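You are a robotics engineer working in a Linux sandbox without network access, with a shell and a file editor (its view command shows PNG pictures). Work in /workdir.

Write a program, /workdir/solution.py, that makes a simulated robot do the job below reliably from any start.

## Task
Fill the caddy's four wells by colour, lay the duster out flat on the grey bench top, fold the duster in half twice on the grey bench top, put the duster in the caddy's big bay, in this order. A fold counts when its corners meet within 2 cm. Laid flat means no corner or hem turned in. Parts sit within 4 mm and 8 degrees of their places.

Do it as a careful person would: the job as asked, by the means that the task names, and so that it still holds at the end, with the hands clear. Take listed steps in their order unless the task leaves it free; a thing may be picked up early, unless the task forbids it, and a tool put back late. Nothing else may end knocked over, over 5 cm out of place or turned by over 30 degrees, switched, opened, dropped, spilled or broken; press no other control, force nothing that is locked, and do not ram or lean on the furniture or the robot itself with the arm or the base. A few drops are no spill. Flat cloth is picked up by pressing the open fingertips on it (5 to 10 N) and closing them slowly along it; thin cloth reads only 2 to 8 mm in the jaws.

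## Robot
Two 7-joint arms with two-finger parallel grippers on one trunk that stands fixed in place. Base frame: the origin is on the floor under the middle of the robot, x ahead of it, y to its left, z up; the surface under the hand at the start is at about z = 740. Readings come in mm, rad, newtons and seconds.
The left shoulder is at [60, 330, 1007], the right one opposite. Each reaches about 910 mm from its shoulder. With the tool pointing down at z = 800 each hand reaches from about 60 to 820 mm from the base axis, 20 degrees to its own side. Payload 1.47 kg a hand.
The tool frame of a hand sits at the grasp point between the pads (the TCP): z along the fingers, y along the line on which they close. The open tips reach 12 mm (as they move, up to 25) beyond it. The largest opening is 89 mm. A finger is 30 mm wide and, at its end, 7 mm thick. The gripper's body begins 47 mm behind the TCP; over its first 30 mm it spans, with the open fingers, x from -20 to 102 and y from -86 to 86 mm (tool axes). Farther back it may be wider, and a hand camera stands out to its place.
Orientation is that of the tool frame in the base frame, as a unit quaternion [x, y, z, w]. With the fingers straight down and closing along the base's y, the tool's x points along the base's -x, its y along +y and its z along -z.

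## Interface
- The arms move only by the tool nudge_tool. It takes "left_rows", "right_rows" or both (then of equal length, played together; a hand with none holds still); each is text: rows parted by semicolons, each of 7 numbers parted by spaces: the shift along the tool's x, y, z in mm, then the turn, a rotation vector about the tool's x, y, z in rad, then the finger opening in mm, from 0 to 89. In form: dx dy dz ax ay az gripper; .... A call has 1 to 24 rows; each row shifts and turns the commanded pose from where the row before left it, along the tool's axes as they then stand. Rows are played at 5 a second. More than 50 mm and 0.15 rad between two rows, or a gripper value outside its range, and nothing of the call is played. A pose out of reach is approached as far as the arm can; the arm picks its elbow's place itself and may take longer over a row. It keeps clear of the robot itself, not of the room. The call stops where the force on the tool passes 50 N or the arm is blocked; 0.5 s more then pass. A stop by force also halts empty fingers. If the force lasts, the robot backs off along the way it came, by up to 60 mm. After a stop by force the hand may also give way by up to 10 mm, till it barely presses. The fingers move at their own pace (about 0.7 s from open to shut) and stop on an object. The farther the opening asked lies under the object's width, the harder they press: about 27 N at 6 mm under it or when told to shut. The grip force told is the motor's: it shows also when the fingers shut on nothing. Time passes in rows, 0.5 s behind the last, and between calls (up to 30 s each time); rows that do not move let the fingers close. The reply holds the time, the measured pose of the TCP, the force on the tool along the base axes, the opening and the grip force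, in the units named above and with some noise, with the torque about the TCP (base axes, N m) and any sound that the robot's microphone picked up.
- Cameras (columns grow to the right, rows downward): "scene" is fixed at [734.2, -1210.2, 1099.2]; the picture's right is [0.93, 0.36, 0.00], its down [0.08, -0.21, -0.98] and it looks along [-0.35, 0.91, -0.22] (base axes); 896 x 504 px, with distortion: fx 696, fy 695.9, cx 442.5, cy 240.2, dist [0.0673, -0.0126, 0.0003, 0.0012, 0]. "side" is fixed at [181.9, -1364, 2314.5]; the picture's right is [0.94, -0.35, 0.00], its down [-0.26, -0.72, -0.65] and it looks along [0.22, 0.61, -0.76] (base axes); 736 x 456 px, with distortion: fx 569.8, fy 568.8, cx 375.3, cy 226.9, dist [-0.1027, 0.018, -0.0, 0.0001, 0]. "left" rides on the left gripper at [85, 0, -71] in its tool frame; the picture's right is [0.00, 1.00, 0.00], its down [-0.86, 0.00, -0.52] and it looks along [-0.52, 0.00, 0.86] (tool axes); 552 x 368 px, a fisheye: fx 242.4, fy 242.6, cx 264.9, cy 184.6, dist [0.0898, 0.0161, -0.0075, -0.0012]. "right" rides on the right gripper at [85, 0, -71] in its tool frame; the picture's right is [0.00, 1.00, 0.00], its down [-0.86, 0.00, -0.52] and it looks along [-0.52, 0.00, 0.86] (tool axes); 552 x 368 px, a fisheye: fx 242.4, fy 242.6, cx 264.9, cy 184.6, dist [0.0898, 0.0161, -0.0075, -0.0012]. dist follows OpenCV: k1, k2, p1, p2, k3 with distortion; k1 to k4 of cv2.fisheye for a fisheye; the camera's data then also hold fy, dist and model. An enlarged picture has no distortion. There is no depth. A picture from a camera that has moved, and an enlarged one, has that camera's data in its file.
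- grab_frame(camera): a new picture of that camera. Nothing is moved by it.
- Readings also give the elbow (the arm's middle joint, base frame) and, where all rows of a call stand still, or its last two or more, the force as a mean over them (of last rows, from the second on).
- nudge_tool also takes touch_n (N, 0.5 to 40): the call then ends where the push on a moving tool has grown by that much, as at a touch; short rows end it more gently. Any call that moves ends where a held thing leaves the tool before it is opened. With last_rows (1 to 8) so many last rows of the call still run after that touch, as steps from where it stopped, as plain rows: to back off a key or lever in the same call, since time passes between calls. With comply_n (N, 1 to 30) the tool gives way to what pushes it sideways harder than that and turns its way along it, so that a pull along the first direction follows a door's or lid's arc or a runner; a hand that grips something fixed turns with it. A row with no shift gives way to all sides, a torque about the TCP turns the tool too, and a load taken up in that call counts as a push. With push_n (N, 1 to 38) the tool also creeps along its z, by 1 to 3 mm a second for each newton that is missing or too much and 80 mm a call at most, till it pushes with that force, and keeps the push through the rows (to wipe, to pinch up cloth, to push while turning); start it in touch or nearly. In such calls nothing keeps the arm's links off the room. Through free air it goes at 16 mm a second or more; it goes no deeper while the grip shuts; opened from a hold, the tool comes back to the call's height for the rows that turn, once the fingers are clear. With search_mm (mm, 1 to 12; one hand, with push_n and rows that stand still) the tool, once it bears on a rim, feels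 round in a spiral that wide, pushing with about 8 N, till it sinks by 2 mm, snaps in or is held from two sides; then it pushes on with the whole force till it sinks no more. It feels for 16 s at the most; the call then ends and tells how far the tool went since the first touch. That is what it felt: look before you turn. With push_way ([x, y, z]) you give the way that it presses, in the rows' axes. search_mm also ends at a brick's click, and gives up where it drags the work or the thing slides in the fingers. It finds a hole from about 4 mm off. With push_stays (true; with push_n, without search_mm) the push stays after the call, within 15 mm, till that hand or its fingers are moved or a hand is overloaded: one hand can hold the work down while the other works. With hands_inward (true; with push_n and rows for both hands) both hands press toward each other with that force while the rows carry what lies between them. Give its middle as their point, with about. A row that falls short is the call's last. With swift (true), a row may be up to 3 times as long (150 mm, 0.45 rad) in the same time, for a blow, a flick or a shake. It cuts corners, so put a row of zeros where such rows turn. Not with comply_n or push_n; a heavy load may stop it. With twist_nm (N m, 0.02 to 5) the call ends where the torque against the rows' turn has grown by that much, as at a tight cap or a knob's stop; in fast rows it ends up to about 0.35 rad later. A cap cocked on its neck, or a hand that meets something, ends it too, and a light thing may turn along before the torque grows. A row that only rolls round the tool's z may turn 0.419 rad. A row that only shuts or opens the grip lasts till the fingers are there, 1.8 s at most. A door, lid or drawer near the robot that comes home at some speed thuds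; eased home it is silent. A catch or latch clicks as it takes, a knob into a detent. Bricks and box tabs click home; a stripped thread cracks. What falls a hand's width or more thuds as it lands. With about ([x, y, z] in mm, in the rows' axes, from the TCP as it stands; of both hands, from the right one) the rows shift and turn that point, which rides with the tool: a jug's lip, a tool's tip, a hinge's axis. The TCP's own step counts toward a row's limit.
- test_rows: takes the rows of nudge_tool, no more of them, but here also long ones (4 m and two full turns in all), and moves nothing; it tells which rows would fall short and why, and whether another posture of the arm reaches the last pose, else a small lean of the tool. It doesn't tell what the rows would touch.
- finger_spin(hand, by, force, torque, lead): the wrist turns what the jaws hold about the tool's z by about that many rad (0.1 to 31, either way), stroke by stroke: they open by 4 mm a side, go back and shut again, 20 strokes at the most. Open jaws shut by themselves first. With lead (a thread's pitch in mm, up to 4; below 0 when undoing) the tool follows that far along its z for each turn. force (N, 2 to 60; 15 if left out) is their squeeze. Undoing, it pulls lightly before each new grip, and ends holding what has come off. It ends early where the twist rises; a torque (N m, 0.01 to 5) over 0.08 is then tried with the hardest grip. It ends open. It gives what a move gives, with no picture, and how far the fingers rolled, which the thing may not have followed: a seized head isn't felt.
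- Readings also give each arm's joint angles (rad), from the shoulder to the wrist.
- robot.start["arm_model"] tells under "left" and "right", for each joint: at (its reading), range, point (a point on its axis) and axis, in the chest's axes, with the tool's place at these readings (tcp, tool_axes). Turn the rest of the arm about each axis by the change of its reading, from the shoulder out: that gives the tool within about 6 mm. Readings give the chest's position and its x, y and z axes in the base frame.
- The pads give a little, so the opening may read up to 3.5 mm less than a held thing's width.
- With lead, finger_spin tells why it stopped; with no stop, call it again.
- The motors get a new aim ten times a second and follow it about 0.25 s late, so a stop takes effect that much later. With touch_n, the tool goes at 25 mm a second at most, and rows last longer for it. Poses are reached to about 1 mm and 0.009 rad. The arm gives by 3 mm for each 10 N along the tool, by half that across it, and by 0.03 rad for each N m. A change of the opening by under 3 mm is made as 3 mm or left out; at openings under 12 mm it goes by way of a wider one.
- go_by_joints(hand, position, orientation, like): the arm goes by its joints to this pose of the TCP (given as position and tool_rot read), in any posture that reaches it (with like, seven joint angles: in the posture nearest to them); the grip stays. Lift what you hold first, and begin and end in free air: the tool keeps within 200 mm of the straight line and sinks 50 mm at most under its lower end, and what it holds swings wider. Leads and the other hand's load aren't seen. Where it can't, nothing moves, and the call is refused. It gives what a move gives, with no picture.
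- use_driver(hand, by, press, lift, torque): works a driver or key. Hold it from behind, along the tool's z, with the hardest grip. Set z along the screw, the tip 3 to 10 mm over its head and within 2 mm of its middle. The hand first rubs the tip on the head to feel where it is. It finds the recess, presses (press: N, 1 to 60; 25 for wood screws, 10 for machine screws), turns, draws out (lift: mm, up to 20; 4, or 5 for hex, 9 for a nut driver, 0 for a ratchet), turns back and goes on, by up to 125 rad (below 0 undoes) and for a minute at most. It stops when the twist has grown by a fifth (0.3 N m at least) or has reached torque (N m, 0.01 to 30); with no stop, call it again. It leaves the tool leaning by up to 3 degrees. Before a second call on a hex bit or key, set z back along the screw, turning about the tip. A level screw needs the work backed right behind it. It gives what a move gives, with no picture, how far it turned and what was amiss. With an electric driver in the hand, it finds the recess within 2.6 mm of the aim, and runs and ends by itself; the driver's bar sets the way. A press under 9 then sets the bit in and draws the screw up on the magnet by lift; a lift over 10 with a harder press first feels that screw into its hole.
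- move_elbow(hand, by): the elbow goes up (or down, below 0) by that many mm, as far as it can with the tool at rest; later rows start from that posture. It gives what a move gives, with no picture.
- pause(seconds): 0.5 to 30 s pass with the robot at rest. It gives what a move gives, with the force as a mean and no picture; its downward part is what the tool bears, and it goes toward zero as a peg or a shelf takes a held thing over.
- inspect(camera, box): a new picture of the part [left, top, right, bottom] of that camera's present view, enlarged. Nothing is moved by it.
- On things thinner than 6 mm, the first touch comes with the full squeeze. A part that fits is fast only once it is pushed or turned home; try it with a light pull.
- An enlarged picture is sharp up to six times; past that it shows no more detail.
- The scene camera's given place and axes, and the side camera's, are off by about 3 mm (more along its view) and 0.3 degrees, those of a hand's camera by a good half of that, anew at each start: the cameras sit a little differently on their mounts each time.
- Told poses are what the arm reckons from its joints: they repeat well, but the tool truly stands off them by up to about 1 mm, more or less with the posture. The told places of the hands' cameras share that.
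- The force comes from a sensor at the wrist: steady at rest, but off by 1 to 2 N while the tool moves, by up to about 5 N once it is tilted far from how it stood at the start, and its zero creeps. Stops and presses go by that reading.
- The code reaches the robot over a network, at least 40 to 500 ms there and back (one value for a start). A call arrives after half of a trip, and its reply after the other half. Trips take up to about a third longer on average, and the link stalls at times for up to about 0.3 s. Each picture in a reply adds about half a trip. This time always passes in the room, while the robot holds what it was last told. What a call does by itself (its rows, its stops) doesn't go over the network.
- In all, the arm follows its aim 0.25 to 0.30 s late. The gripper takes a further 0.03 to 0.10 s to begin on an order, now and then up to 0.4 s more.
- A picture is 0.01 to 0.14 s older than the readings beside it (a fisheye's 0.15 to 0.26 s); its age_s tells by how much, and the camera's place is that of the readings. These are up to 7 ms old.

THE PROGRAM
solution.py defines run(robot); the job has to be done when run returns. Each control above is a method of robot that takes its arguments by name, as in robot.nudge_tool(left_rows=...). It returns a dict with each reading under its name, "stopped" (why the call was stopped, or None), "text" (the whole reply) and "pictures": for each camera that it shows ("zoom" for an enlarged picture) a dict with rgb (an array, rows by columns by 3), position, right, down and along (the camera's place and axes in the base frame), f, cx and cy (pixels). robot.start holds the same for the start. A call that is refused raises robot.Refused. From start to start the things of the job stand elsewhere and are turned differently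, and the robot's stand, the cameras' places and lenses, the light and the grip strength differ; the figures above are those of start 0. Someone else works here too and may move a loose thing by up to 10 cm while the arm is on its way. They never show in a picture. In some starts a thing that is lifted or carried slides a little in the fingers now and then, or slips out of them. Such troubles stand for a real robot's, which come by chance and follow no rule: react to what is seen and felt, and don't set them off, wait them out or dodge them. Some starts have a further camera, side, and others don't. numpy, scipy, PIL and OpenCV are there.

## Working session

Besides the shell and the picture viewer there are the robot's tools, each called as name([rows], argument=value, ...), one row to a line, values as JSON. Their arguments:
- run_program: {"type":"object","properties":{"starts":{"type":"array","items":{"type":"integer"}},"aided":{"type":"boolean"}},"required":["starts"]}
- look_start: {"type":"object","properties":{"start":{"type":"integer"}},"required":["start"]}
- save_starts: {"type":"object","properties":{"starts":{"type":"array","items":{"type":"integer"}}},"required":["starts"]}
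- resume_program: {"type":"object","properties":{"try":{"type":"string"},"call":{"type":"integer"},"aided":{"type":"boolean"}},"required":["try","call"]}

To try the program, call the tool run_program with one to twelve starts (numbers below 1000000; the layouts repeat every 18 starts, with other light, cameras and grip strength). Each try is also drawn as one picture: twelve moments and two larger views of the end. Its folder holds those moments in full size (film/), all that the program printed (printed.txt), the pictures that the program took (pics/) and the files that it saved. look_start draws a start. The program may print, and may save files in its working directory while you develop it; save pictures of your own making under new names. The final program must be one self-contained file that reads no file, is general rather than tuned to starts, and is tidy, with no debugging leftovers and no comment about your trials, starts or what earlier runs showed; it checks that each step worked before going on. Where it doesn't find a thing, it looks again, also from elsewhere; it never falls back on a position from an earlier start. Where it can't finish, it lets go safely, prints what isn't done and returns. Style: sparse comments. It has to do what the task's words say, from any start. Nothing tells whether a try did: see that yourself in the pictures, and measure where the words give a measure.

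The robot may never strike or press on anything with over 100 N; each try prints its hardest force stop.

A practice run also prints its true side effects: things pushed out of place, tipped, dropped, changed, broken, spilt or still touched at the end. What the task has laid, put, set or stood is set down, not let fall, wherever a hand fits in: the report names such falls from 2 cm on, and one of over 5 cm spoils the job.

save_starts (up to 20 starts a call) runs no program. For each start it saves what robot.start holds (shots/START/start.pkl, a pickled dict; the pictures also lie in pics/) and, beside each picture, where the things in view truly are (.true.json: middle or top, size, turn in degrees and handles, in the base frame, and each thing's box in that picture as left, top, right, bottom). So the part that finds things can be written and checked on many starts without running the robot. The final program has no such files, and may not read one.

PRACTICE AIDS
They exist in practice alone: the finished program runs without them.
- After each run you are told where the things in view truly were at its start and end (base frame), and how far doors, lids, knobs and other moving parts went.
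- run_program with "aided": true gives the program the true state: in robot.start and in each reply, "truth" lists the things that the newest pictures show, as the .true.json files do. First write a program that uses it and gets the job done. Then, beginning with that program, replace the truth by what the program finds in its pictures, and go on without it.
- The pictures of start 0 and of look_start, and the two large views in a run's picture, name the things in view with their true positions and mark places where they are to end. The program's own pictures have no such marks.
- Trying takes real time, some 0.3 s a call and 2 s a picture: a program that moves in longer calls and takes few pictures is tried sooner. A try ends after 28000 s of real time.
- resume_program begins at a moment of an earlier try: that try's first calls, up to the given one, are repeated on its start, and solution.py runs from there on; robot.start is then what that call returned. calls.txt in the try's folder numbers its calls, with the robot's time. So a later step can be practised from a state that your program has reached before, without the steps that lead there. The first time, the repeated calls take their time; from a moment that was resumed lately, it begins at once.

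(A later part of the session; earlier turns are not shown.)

View /workdir/v/a.png

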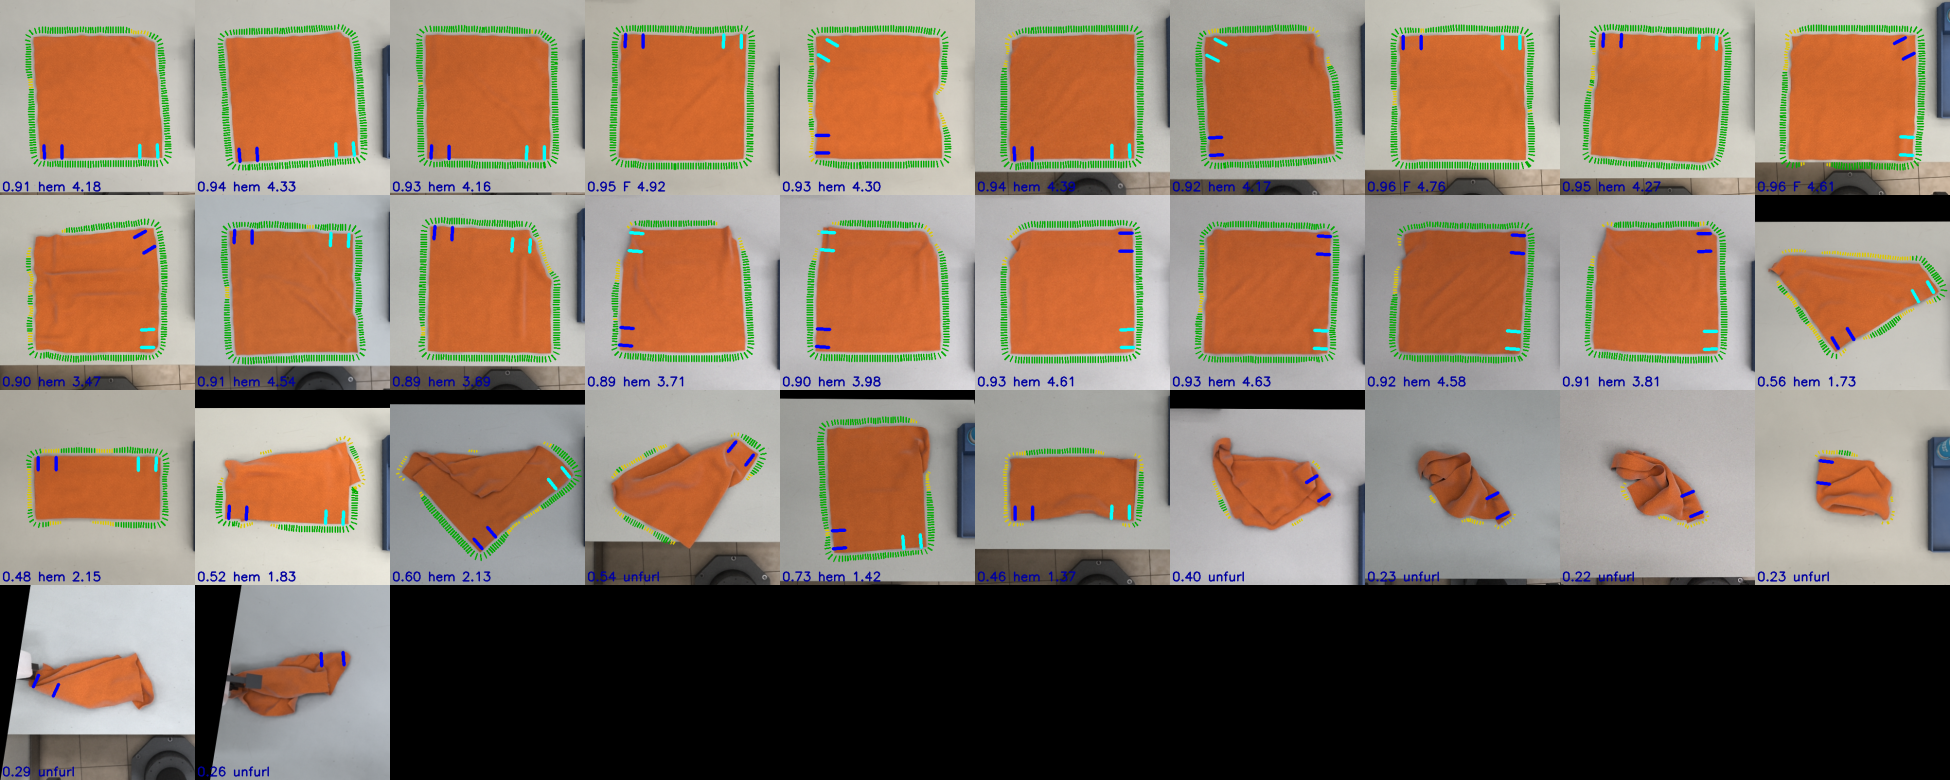

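```bash
cd /workdir/dev; ls -la; wc -l *.py; cat mk.sh
```

```text
total 300
drwxr-xr-x 3 agent agent  4096 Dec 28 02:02 .
drwxr-xr-x 9 agent agent  4096 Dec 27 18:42 ..
-rw-r--r-- 1 agent agent 15636 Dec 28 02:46 a_core.py
-rw-r--r-- 1 agent agent 11695 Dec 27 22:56 b_see.py
-rw-r--r-- 1 agent agent  5243 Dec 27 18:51 base.py
-rw-r--r-- 1 agent agent 27035 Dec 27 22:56 c_wells.py
-rw-r--r-- 1 agent agent  1448 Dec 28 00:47 corn.py
-rw-r--r-- 1 agent agent  8156 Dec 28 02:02 d_outline.py
-rw-r--r-- 1 agent agent  5670 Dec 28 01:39 dbg.py
-rw-r--r-- 1 agent agent  1472 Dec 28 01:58 ds.py
-rw-r--r-- 1 agent agent  1351 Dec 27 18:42 e1.py
-rw-r--r-- 1 agent agent   461 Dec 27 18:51 e2.py
-rw-r--r-- 1 agent agent   864 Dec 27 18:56 e3.py
-rw-r--r-- 1 agent agent 30174 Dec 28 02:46 e_cloth.py
-rw-r--r-- 1 agent agent  2155 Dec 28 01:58 ev.py
-rw-r--r-- 1 agent agent  1489 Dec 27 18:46 ex.py
-rw-r--r-- 1 agent agent  2057 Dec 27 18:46 kin.py
-rw-r--r-- 1 agent agent  1287 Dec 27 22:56 lint.py
-rw-r--r-- 1 agent agent   399 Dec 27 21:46 m1.py
-rw-r--r-- 1 agent agent   914 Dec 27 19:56 m2.py
-rw-r--r-- 1 agent agent  1173 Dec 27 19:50 m3.py
-rw-r--r-- 1 agent agent   276 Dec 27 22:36 m4.py
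-rw-r--r-- 1 agent agent   491 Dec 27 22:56 m5.py
-rw-r--r-- 1 agent agent   456 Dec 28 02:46 m6.py
-rwxr-xr-x 1 agent agent   113 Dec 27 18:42 mk.sh
-rw-r--r-- 1 agent agent   788 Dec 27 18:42 mont.py
drwxr-xr-x 2 agent agent  4096 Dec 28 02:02 old
-rw-r--r-- 1 agent agent 19549 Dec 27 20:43 old_e_cloth13.py
-rw-r--r-- 1 agent agent   258 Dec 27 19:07 pk.py
-rw-r--r-- 1 agent agent  1396 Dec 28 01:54 rows.py
-rw-r--r-- 1 agent agent  1717 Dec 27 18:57 t1.py
-rw-r--r-- 1 agent agent  1393 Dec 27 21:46 t10.py
-rw-r--r-- 1 agent agent  1591 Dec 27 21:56 t11.py
-rw-r--r-- 1 agent agent  1912 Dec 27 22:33 t12.py
-rw-r--r-- 1 agent agent   768 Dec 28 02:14 t13.py
-rw-r--r-- 1 agent agent   835 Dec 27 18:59 t2.py
-rw-r--r-- 1 agent agent   562 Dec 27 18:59 t3.py
-rw-r--r-- 1 agent agent  1151 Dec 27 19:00 t4.py
-rw-r--r-- 1 agent agent  1121 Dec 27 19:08 t5.py
-rw-r--r-- 1 agent agent  1245 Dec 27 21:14 t6.py
-rw-r--r-- 1 agent agent   535 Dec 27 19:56 t7.py
-rw-r--r-- 1 agent agent  2453 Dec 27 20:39 t8.py
-rw-r--r-- 1 agent agent  1532 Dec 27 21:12 t9.py
-rw-r--r-- 1 agent agent   760 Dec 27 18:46 t_kin.py
-rw-r--r-- 1 agent agent   490 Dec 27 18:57 util.py
-rw-r--r-- 1 agent agent  1129 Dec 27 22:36 wsum.py
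-rw-r--r-- 1 agent agent   780 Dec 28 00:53 x0.py
-rw-r--r-- 1 agent agent  2567 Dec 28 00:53 x1.py
-rw-r--r-- 1 agent agent  1006 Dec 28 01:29 x2.py
-rw-r--r-- 1 agent agent  1340 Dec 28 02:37 x3.py
   390 a_core.py
   218 b_see.py
   134 base.py
   512 c_wells.py
    25 corn.py
   156 d_outline.py
   131 dbg.py
    26 ds.py
    23 e1.py
     9 e2.py
    19 e3.py
   623 e_cloth.py
    44 ev.py
    37 ex.py
    50 kin.py
    16 lint.py
    12 m1.py
    25 m2.py
    33 m3.py
    11 m4.py
    19 m5.py
    24 m6.py
    18 mont.py
   403 old_e_cloth13.py
     7 pk.py
    22 rows.py
    31 t1.py
    22 t10.py
    28 t11.py
    28 t12.py
    15 t13.py
    15 t2.py
     8 t3.py
    21 t4.py
    17 t5.py
    21 t6.py
     8 t7.py
    42 t8.py
    25 t9.py
    15 t_kin.py
    14 util.py
    21 wsum.py
    20 x0.py
    61 x1.py
    29 x2.py
    33 x3.py
  3461 total
#!/bin/bash
cd /workdir/dev; cat "$@" > /workdir/solution.py; python3 -m py_compile /workdir/solution.py && date
```

```bash
cd /workdir/dev; cat a_core.py
```

```text
"""Fills the caddy's wells by colour, lays the duster out, folds it twice and puts it in the big bay."""
import itertools
import math

import cv2
import numpy as np
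from scipy import ndimage, optimize
from scipy.spatial.transform import Rotation as Rot

HANDS = ('left', 'right')
SIDE = {'left': 1, 'right': -1}
BENCH = 740.0
UP = np.array([0.0, 0.0, 1.0])
FINGERTIP = np.array([0.0, 0.0, 26.0])


class GiveUp(Exception):
    pass


# ---------------------------------------------------------------- geometry

def vec(*a):
    return np.array(a, float)


def at(xy, height):
    return vec(xy[0], xy[1], BENCH + height)


def norm(v):
    return float(np.linalg.norm(v))


def unit(v):
    return np.asarray(v, float) / (norm(v) + 1e-12)


def way(deg):
    return vec(math.cos(math.radians(deg)), math.sin(math.radians(deg)))


def heading(v):
    return math.degrees(math.atan2(v[1], v[0]))


def wrap(deg, near=0.0, period=360.0):
    return (deg - near + period / 2) % period - period / 2 + near


def perp(v):
    return vec(-v[1], v[0])


def turn(axis, deg):
    return cv2.Rodrigues(unit(axis) * math.radians(deg))[0]


def rotvec(R):
    return Rot.from_matrix(R).as_rotvec()


def tool(yaw, lean=0.0, toward=None):
    """Fingers down with the camera side at the heading yaw, then leant so that they point toward a heading."""
    d = way(yaw if toward is None else toward)
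    return turn(vec(d[1], -d[0], 0), lean) @ turn(UP, yaw) @ np.diag([1.0, -1.0, -1.0])


def onto(a, b):
    """The shortest turn that takes one direction onto another."""
    return turn(np.cross(a, b), math.degrees(math.atan2(norm(np.cross(a, b)), a @ b)))


def yaw_of(R):
    return heading(onto(R[:, 2], -UP) @ R[:, 0])


class Chain:
    """Kinematics of one arm, from the robot's own arm model."""

    def __init__(self, model, chest, axes):
        A = np.array(axes, float).T
        self.at = np.array(model['at'])
        self.lo, self.hi = np.array(model['range']).T
        self.points = np.array(model['point']) @ A.T + chest
        self.axes = np.array([unit(a) for a in np.array(model['axis']) @ A.T])
        self.tcp = A @ model['tcp'] + chest
        self.R = Rot.from_matrix(A @ np.array(model['tool_axes']).T).as_matrix()
        self.K = [np.cross(np.eye(3), a) for a in self.axes]
        self.shoulder = self.points[0]
        self.span = self.longest()

    def forward(self, q):
        M, t = np.eye(3), np.zeros(3)
        P, W = np.empty((7, 3)), np.empty((7, 3))
        for i, d in enumerate(q - self.at):
            P[i], W[i] = M @ self.points[i] + t, M @ self.axes[i]
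            M = M @ (np.eye(3) + math.sin(d) * self.K[i] + (1 - math.cos(d)) * self.K[i] @ self.K[i])
            t = P[i] - M @ self.points[i]
        return M @ self.tcp + t, M @ self.R, P, W

    def longest(self):
        P = self.points
        back = self.R.T @ (P[5] - self.tcp)
        self.wrist_back, self.wrist_side = -back[2], norm(back[:2])
        return norm(P[3] - P[0]) + norm(P[5] - P[3])

    def spare(self, p, R):
        """How many mm of reach the arm has left at this pose."""
        d = p - self.wrist_back * R[:, 2] - self.shoulder
        along = d @ R[:, 2]
        return self.span - math.hypot(along, norm(d - along * R[:, 2]) - self.wrist_side)

    def solve(self, p, R):
        """Joint angles with the elbow up, or None."""
        q = vec(heading(p - self.shoulder) * math.pi / 180 * np.sign(self.axes[0][2]), 0.3, 0, 2.0, 0, 0.6, 0)
        lo, hi = self.lo + 0.1, self.hi - 0.1
        weights = vec(1, 1, 0.2, 1, 0.5, 1, 1)
        for _ in range(120):
            c, C, P, W = self.forward(q)
            e = np.r_[p - c, 250 * rotvec(R @ C.T)]
            if norm(e) < 0.5:
                return q
            J = np.vstack([np.cross(W, c - P).T, 250 * W.T]) * weights
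            dq = weights * (J.T @ np.linalg.solve(J @ J.T + 40 * np.eye(6), e * min(1, 90 / norm(e))))
            q = np.clip(q + dq * min(1, 0.3 / (np.abs(dq).max() + 1e-9)), lo, hi)
        return None

    def bones(self, p, R):
        """Points along the forearm, the wrist and the gripper's body at a pose."""
        q = self.solve(p, R)
        if q is None:
            return None
        P = self.forward(q)[2]
        line = [P[3], P[4], P[5], p - self.wrist_back * R[:, 2], p - 70 * R[:, 2]]
        return np.vstack([np.linspace(a, b, 8) for a, b in zip(line, line[1:])] + [p + R @ (55, 0, -75)])


# ---------------------------------------------------------------- pictures

def project(cam, P):
    P = np.asarray(P, float) - cam['position']
    x, y, z = P @ cam['right'], P @ cam['down'], P @ cam['along']
    if cam.get('model') == 'fisheye':
        r = np.hypot(x, y) + 1e-9
        t = np.arctan2(r, z)
        k = cam['dist']
        s = np.minimum(t, 1.5)
        s = t * (1 + s * s * (k[0] + s * s * (k[1] + s * s * (k[2] + s * s * k[3])))) / r
    else:
        s = 1 / np.maximum(z, 1e-3)
    return np.stack([cam['f'] * x * s + cam['cx'], cam.get('fy', cam['f']) * y * s + cam['cy']], -1)


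def rays(cam, uv):
    uv = np.asarray(uv, float)
    x, y = (uv[..., 0] - cam['cx']) / cam['f'], (uv[..., 1] - cam['cy']) / cam.get('fy', cam['f'])
    z = np.ones_like(x)
    if cam.get('model') == 'fisheye':
        r = np.hypot(x, y) + 1e-9
        t = np.linspace(0, 1.5, 300)
        k = cam['dist']
        t = np.interp(r, t * (1 + t * t * (k[0] + t * t * (k[1] + t * t * (k[2] + t * t * k[3])))), t)
        x, y, z = x * np.sin(t) / r, y * np.sin(t) / r, np.cos(t)
    return x[..., None] * cam['right'] + y[..., None] * cam['down'] + z[..., None] * cam['along']


def on_level(cam, uv, height):
    d = rays(cam, uv)
    reach = (BENCH + height - cam['position'][2]) / np.minimum(d[..., 2], -1e-3)
    return (cam['position'] + d * reach[..., None])[..., :2]


def sample(pic, colour, points):
    """How much of a colour shows at these points."""
    return ndimage.map_coordinates(pic['masks'][colour].astype(float), project(pic, points).T[::-1], order=1)


class Plan:
    """A level grid over the bench: rows run along x, columns along y."""

    def __init__(self, middle, half, cell, height):
        half = np.broadcast_to(half, 2)
        self.origin, self.cell = np.asarray(middle[:2], float) - half, cell
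        self.shape = tuple(int(2 * h / cell) + 1 for h in half)
        self.xy = self.origin + cell * np.stack(np.indices(self.shape), -1)
        self.points = np.dstack([self.xy, np.full(self.shape, BENCH + height)])

    def take(self, cam, image):
        uv = project(cam, self.points).astype(np.float32)
        return cv2.remap(image.astype(np.float32), uv[..., 0], uv[..., 1], cv2.INTER_LINEAR)

    def read(self, image, xy):
        ij = (np.asarray(xy, float) - self.origin) / self.cell
        return ndimage.map_coordinates(image.astype(np.float32), np.moveaxis(ij, -1, 0), order=1)


HUES = {'red': (-16, 9, 0.42), 'orange': (8, 29, 0.48), 'yellow': (41, 64, 0.45), 'green': (100, 165, 0.15),
        'blue': (186, 211, 0.36), 'navy': (211, 240, 0.3)}


def grey_of(pic):
    """The colour that the bench's grey has in a wide picture."""
    px = pic['rgb'].reshape(-1, 3).astype(float)
    px = px[(px.min(1) > 0.8 * px.max(1)) & (px.max(1) > 70)]
    level = px.sum(1)
    return np.median(px[level >= np.percentile(level, 40)], 0)


def sort_colours(pic, grey):
    rgb = cv2.GaussianBlur(pic['rgb'].astype(np.float32), (0, 0), 0.6) / grey.astype(np.float32)
    hue, sat, val = cv2.split(cv2.cvtColor(rgb, cv2.COLOR_RGB2HSV))
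    hue = np.where(hue > 300, hue - 360, hue)
    pic['masks'] = {name: (hue >= a) & (hue < b) & (sat > s) & (val > 0.14) for name, (a, b, s) in HUES.items()}
    pic['masks']['dark'] = (val < 0.48) & (sat < 0.33) & ~pic['masks']['green']
    pic['masks']['pale'] = (val > 0.48) & (sat < 0.16)
    pic['hsv'] = hue, sat, val
    return pic


# ---------------------------------------------------------------- the robot

class Rig:
    """Motion and pictures in base coordinates."""

    def __init__(self, robot):
        self.robot = robot
        start = self.now = robot.start
        self.chain = {h: Chain(start['arm_model'][h], np.array(start['chest position']), start['chest axes'])
                      for h in HANDS}
        self.opening = {h: 89.0 for h in HANDS}
        self.grey, self.mount, self.first = {}, {}, {}
        for h in HANDS:
            pic = dict(start['pictures'][h])
            p, R = self.pose(h)
            self.grey[h] = grey_of(pic)
            self.mount[h] = [R.T @ (pic['position'] - p)] + [R.T @ pic[k] for k in ('right', 'down', 'along')]
            self.first[h] = sort_colours(pic, self.grey[h])

    def pose(self, h):
        return np.array(self.now[h + '_position'], float), Rot.from_quat(self.now[h + '_tool_rot']).as_matrix()

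    def width(self, h):
        return self.now[h + '_width']

    def force(self, h):
        return np.array(self.now.get(h + '_mean force', self.now[h + '_contact_force']), float)

    def nudge(self, paths, **options):
        """Plays rows of (place, axes, opening) for each hand. Returns why it stopped, if it did."""
        count = len(next(iter(paths.values())))
        last = {h: self.pose(h) for h in paths}
        for first in range(0, count, 24):
            rows = {}
            for h, path in paths.items():
                text = []
                for p, R, opening in path[first:first + 24]:
                    shift, spin = last[h][1].T @ (p - last[h][0]), rotvec(last[h][1].T @ R)
                    text.append('%.2f %.2f %.2f %.4f %.4f %.4f %.1f' % (*shift, *spin, opening))
                    last[h], self.opening[h] = (p, R), opening
                rows[h + '_rows'] = ';'.join(text)
            self.now = self.robot.nudge_tool(**rows, **options)
            if self.now['stopped']:
                return self.now['stopped']
        return None

    def move(self, legs, step=40.0, rest=1, **options):
        """Straight legs for one hand or both. A leg ends at (place, axes, opening); None keeps a value."""
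        legs = {h: v if isinstance(v, list) else [v] for h, v in legs.items()}
        here = {h: (*self.pose(h), self.opening[h]) for h in legs}
        paths = {h: [] for h in legs}
        for k in range(len(next(iter(legs.values())))):
            there = {h: tuple(old if new is None else new for new, old in itertools.zip_longest(legs[h][k], here[h]))
                     for h in legs}
            spin = {h: rotvec(here[h][1].T @ there[h][1]) for h in legs}
            n = max(math.ceil(max(norm(there[h][0] - here[h][0]) / step, norm(spin[h]) / 0.14, 1)) for h in legs)
            for h in legs:
                paths[h] += [(here[h][0] + (there[h][0] - here[h][0]) * i / n,
                              here[h][1] @ cv2.Rodrigues(spin[h] * i / n)[0], there[h][2]) for i in range(1, n + 1)]
            here = there
        return self.nudge({h: paths[h] + [here[h]] * rest for h in legs}, **options)

    def trim(self, h, p, R, within=0.35):
        for _ in range(3):
            q, Q = self.pose(h)
            if norm(q - p) < within and norm(rotvec(Q.T @ R)) < 0.005:
                break
            self.move({h: (p, R)})

    def set_fingers(self, **openings):
        return self.nudge({h: [(*self.pose(h), w)] * 2 for h, w in openings.items()})

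    def swing(self, h, p, R):
        """Goes through free air into an elbow-up posture."""
        q = self.chain[h].solve(p, R)
        like = {} if q is None else {'like': q.tolist()}
        try:
            self.now = self.robot.go_by_joints(hand=h, position=p.tolist(),
                                               orientation=Rot.from_matrix(R).as_quat().tolist(), **like)
        except self.robot.Refused:
            return False
        return True

    def straighten(self, *hands):
        """Brings a free arm whose elbow has wandered back into the elbow-up posture."""
        for h in hands:
            p, R = self.pose(h)
            q = self.chain[h].solve(p, R)
            if q is not None and norm(self.chain[h].forward(q)[2][3] - self.now[h + '_elbow']) > 110:
                log('straighten', h, self.now[h + '_elbow'], self.chain[h].forward(q)[2][3], self.now[h + '_joint angles'])
                self.swing(h, p, R)

    def raise_elbows(self):
        for h in HANDS:
            if self.now[h + '_elbow'][2] < self.chain[h].shoulder[2] + 90:
                before = self.now[h + '_elbow']
                self.now = self.robot.move_elbow(hand=h, by=150)
                log('elbow', h, before, self.now[h + '_elbow'])

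    @staticmethod
    def parked(h):
        return at((400, SIDE[h] * 400), 330), tool(0, 18), 89

    def legs_to(self, h, p, R, opening=None):
        """Two legs to a pose, which turn the hand the way round that its wrist can go."""
        (q, Q), shoulder = self.pose(h), self.chain[h].shoulder
        spin = wrap(yaw_of(R), heading(p - shoulder)) - wrap(yaw_of(Q), heading(q - shoulder))
        halfway = turn(UP, spin / 2) @ Q
        halfway = halfway @ cv2.Rodrigues(rotvec(halfway.T @ turn(UP, -spin / 2) @ R) / 2)[0]
        return [((p + q) / 2, halfway, opening), (p, R)]

    def park(self, h):
        if norm(self.pose(h)[0] - self.parked(h)[0]) > 30:
            self.move({h: self.legs_to(h, *self.parked(h)[:2])}, step=48, rest=0)

    def part_hands(self):
        """Where one hand stands behind the other, parks the nearer one."""
        left, right = (self.pose(h)[0] for h in HANDS)
        if left[1] - right[1] < 130:
            self.park(HANDS[int(right[0] < left[0])])

    def make_way(self, h):
        """Parks the other hand."""
        self.park(HANDS[h == 'left'])

    def within_reach(self, h, p, R):
        """The place, drawn toward the shoulder as far as the arm needs."""
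        chain = self.chain[h]
        while chain.spare(p, R) < 20:
            p = p + 10 * unit(chain.shoulder - p) * (1, 1, 0)
        return p

    def fingertips(self, h, xy, height, yaw, lean=0.0, tilt=np.eye(3)):
        """The pose with the closed fingertips at this place, leant outward as far as the reach needs."""
        chain = self.chain[h]
        d = unit(xy - chain.shoulder[:2])
        if abs(d @ way(yaw)) > 0.8:
            d = way(yaw) * np.sign(d @ way(yaw))
        for more in range(0, 60, 2):
            R = turn(vec(d[1], -d[0], 0), more) @ tilt @ tool(yaw, lean)
            p = at(xy, height + 14 * abs(R[2, 0]) + 8 * abs(R[2, 1])) - R @ FINGERTIP
            if chain.spare(p, R) > 17:
                break
        return p, R

    def camera(self, h):
        p, R = self.pose(h)
        place, right, down, along = self.mount[h]
        return dict(self.first[h], position=p + R @ place, right=R @ right, down=R @ down, along=R @ along)

    def over(self, h, xy, height, R):
        """Where the tool has to be for its camera to stand over a place."""
        return at(xy - (R @ self.mount[h][0])[:2], height)

    def picture(self, h):
        return sort_colours(dict(self.robot.grab_frame(camera=h)['pictures'][h]), self.grey[h])

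    def close_up(self, h, points):
        """An enlarged picture that takes in these points."""
        cam = self.camera(h)
        size = np.array(cam['rgb'].shape[1::-1])
        uv = project(cam, np.reshape(points, (-1, 3)))
        lo = np.clip(uv.min(0), 0, size - 40)
        hi = np.clip(uv.max(0), lo + 40, size)
        reply = self.robot.inspect(camera=h, box=[int(v) for v in (*lo, *hi)])
        return sort_colours(dict(reply['pictures']['zoom']), self.grey[h])


def disc(xy, radius, *heights):
    return np.array([at(xy + radius * way(a), z) for z in heights for a in range(0, 360, 30)])
```

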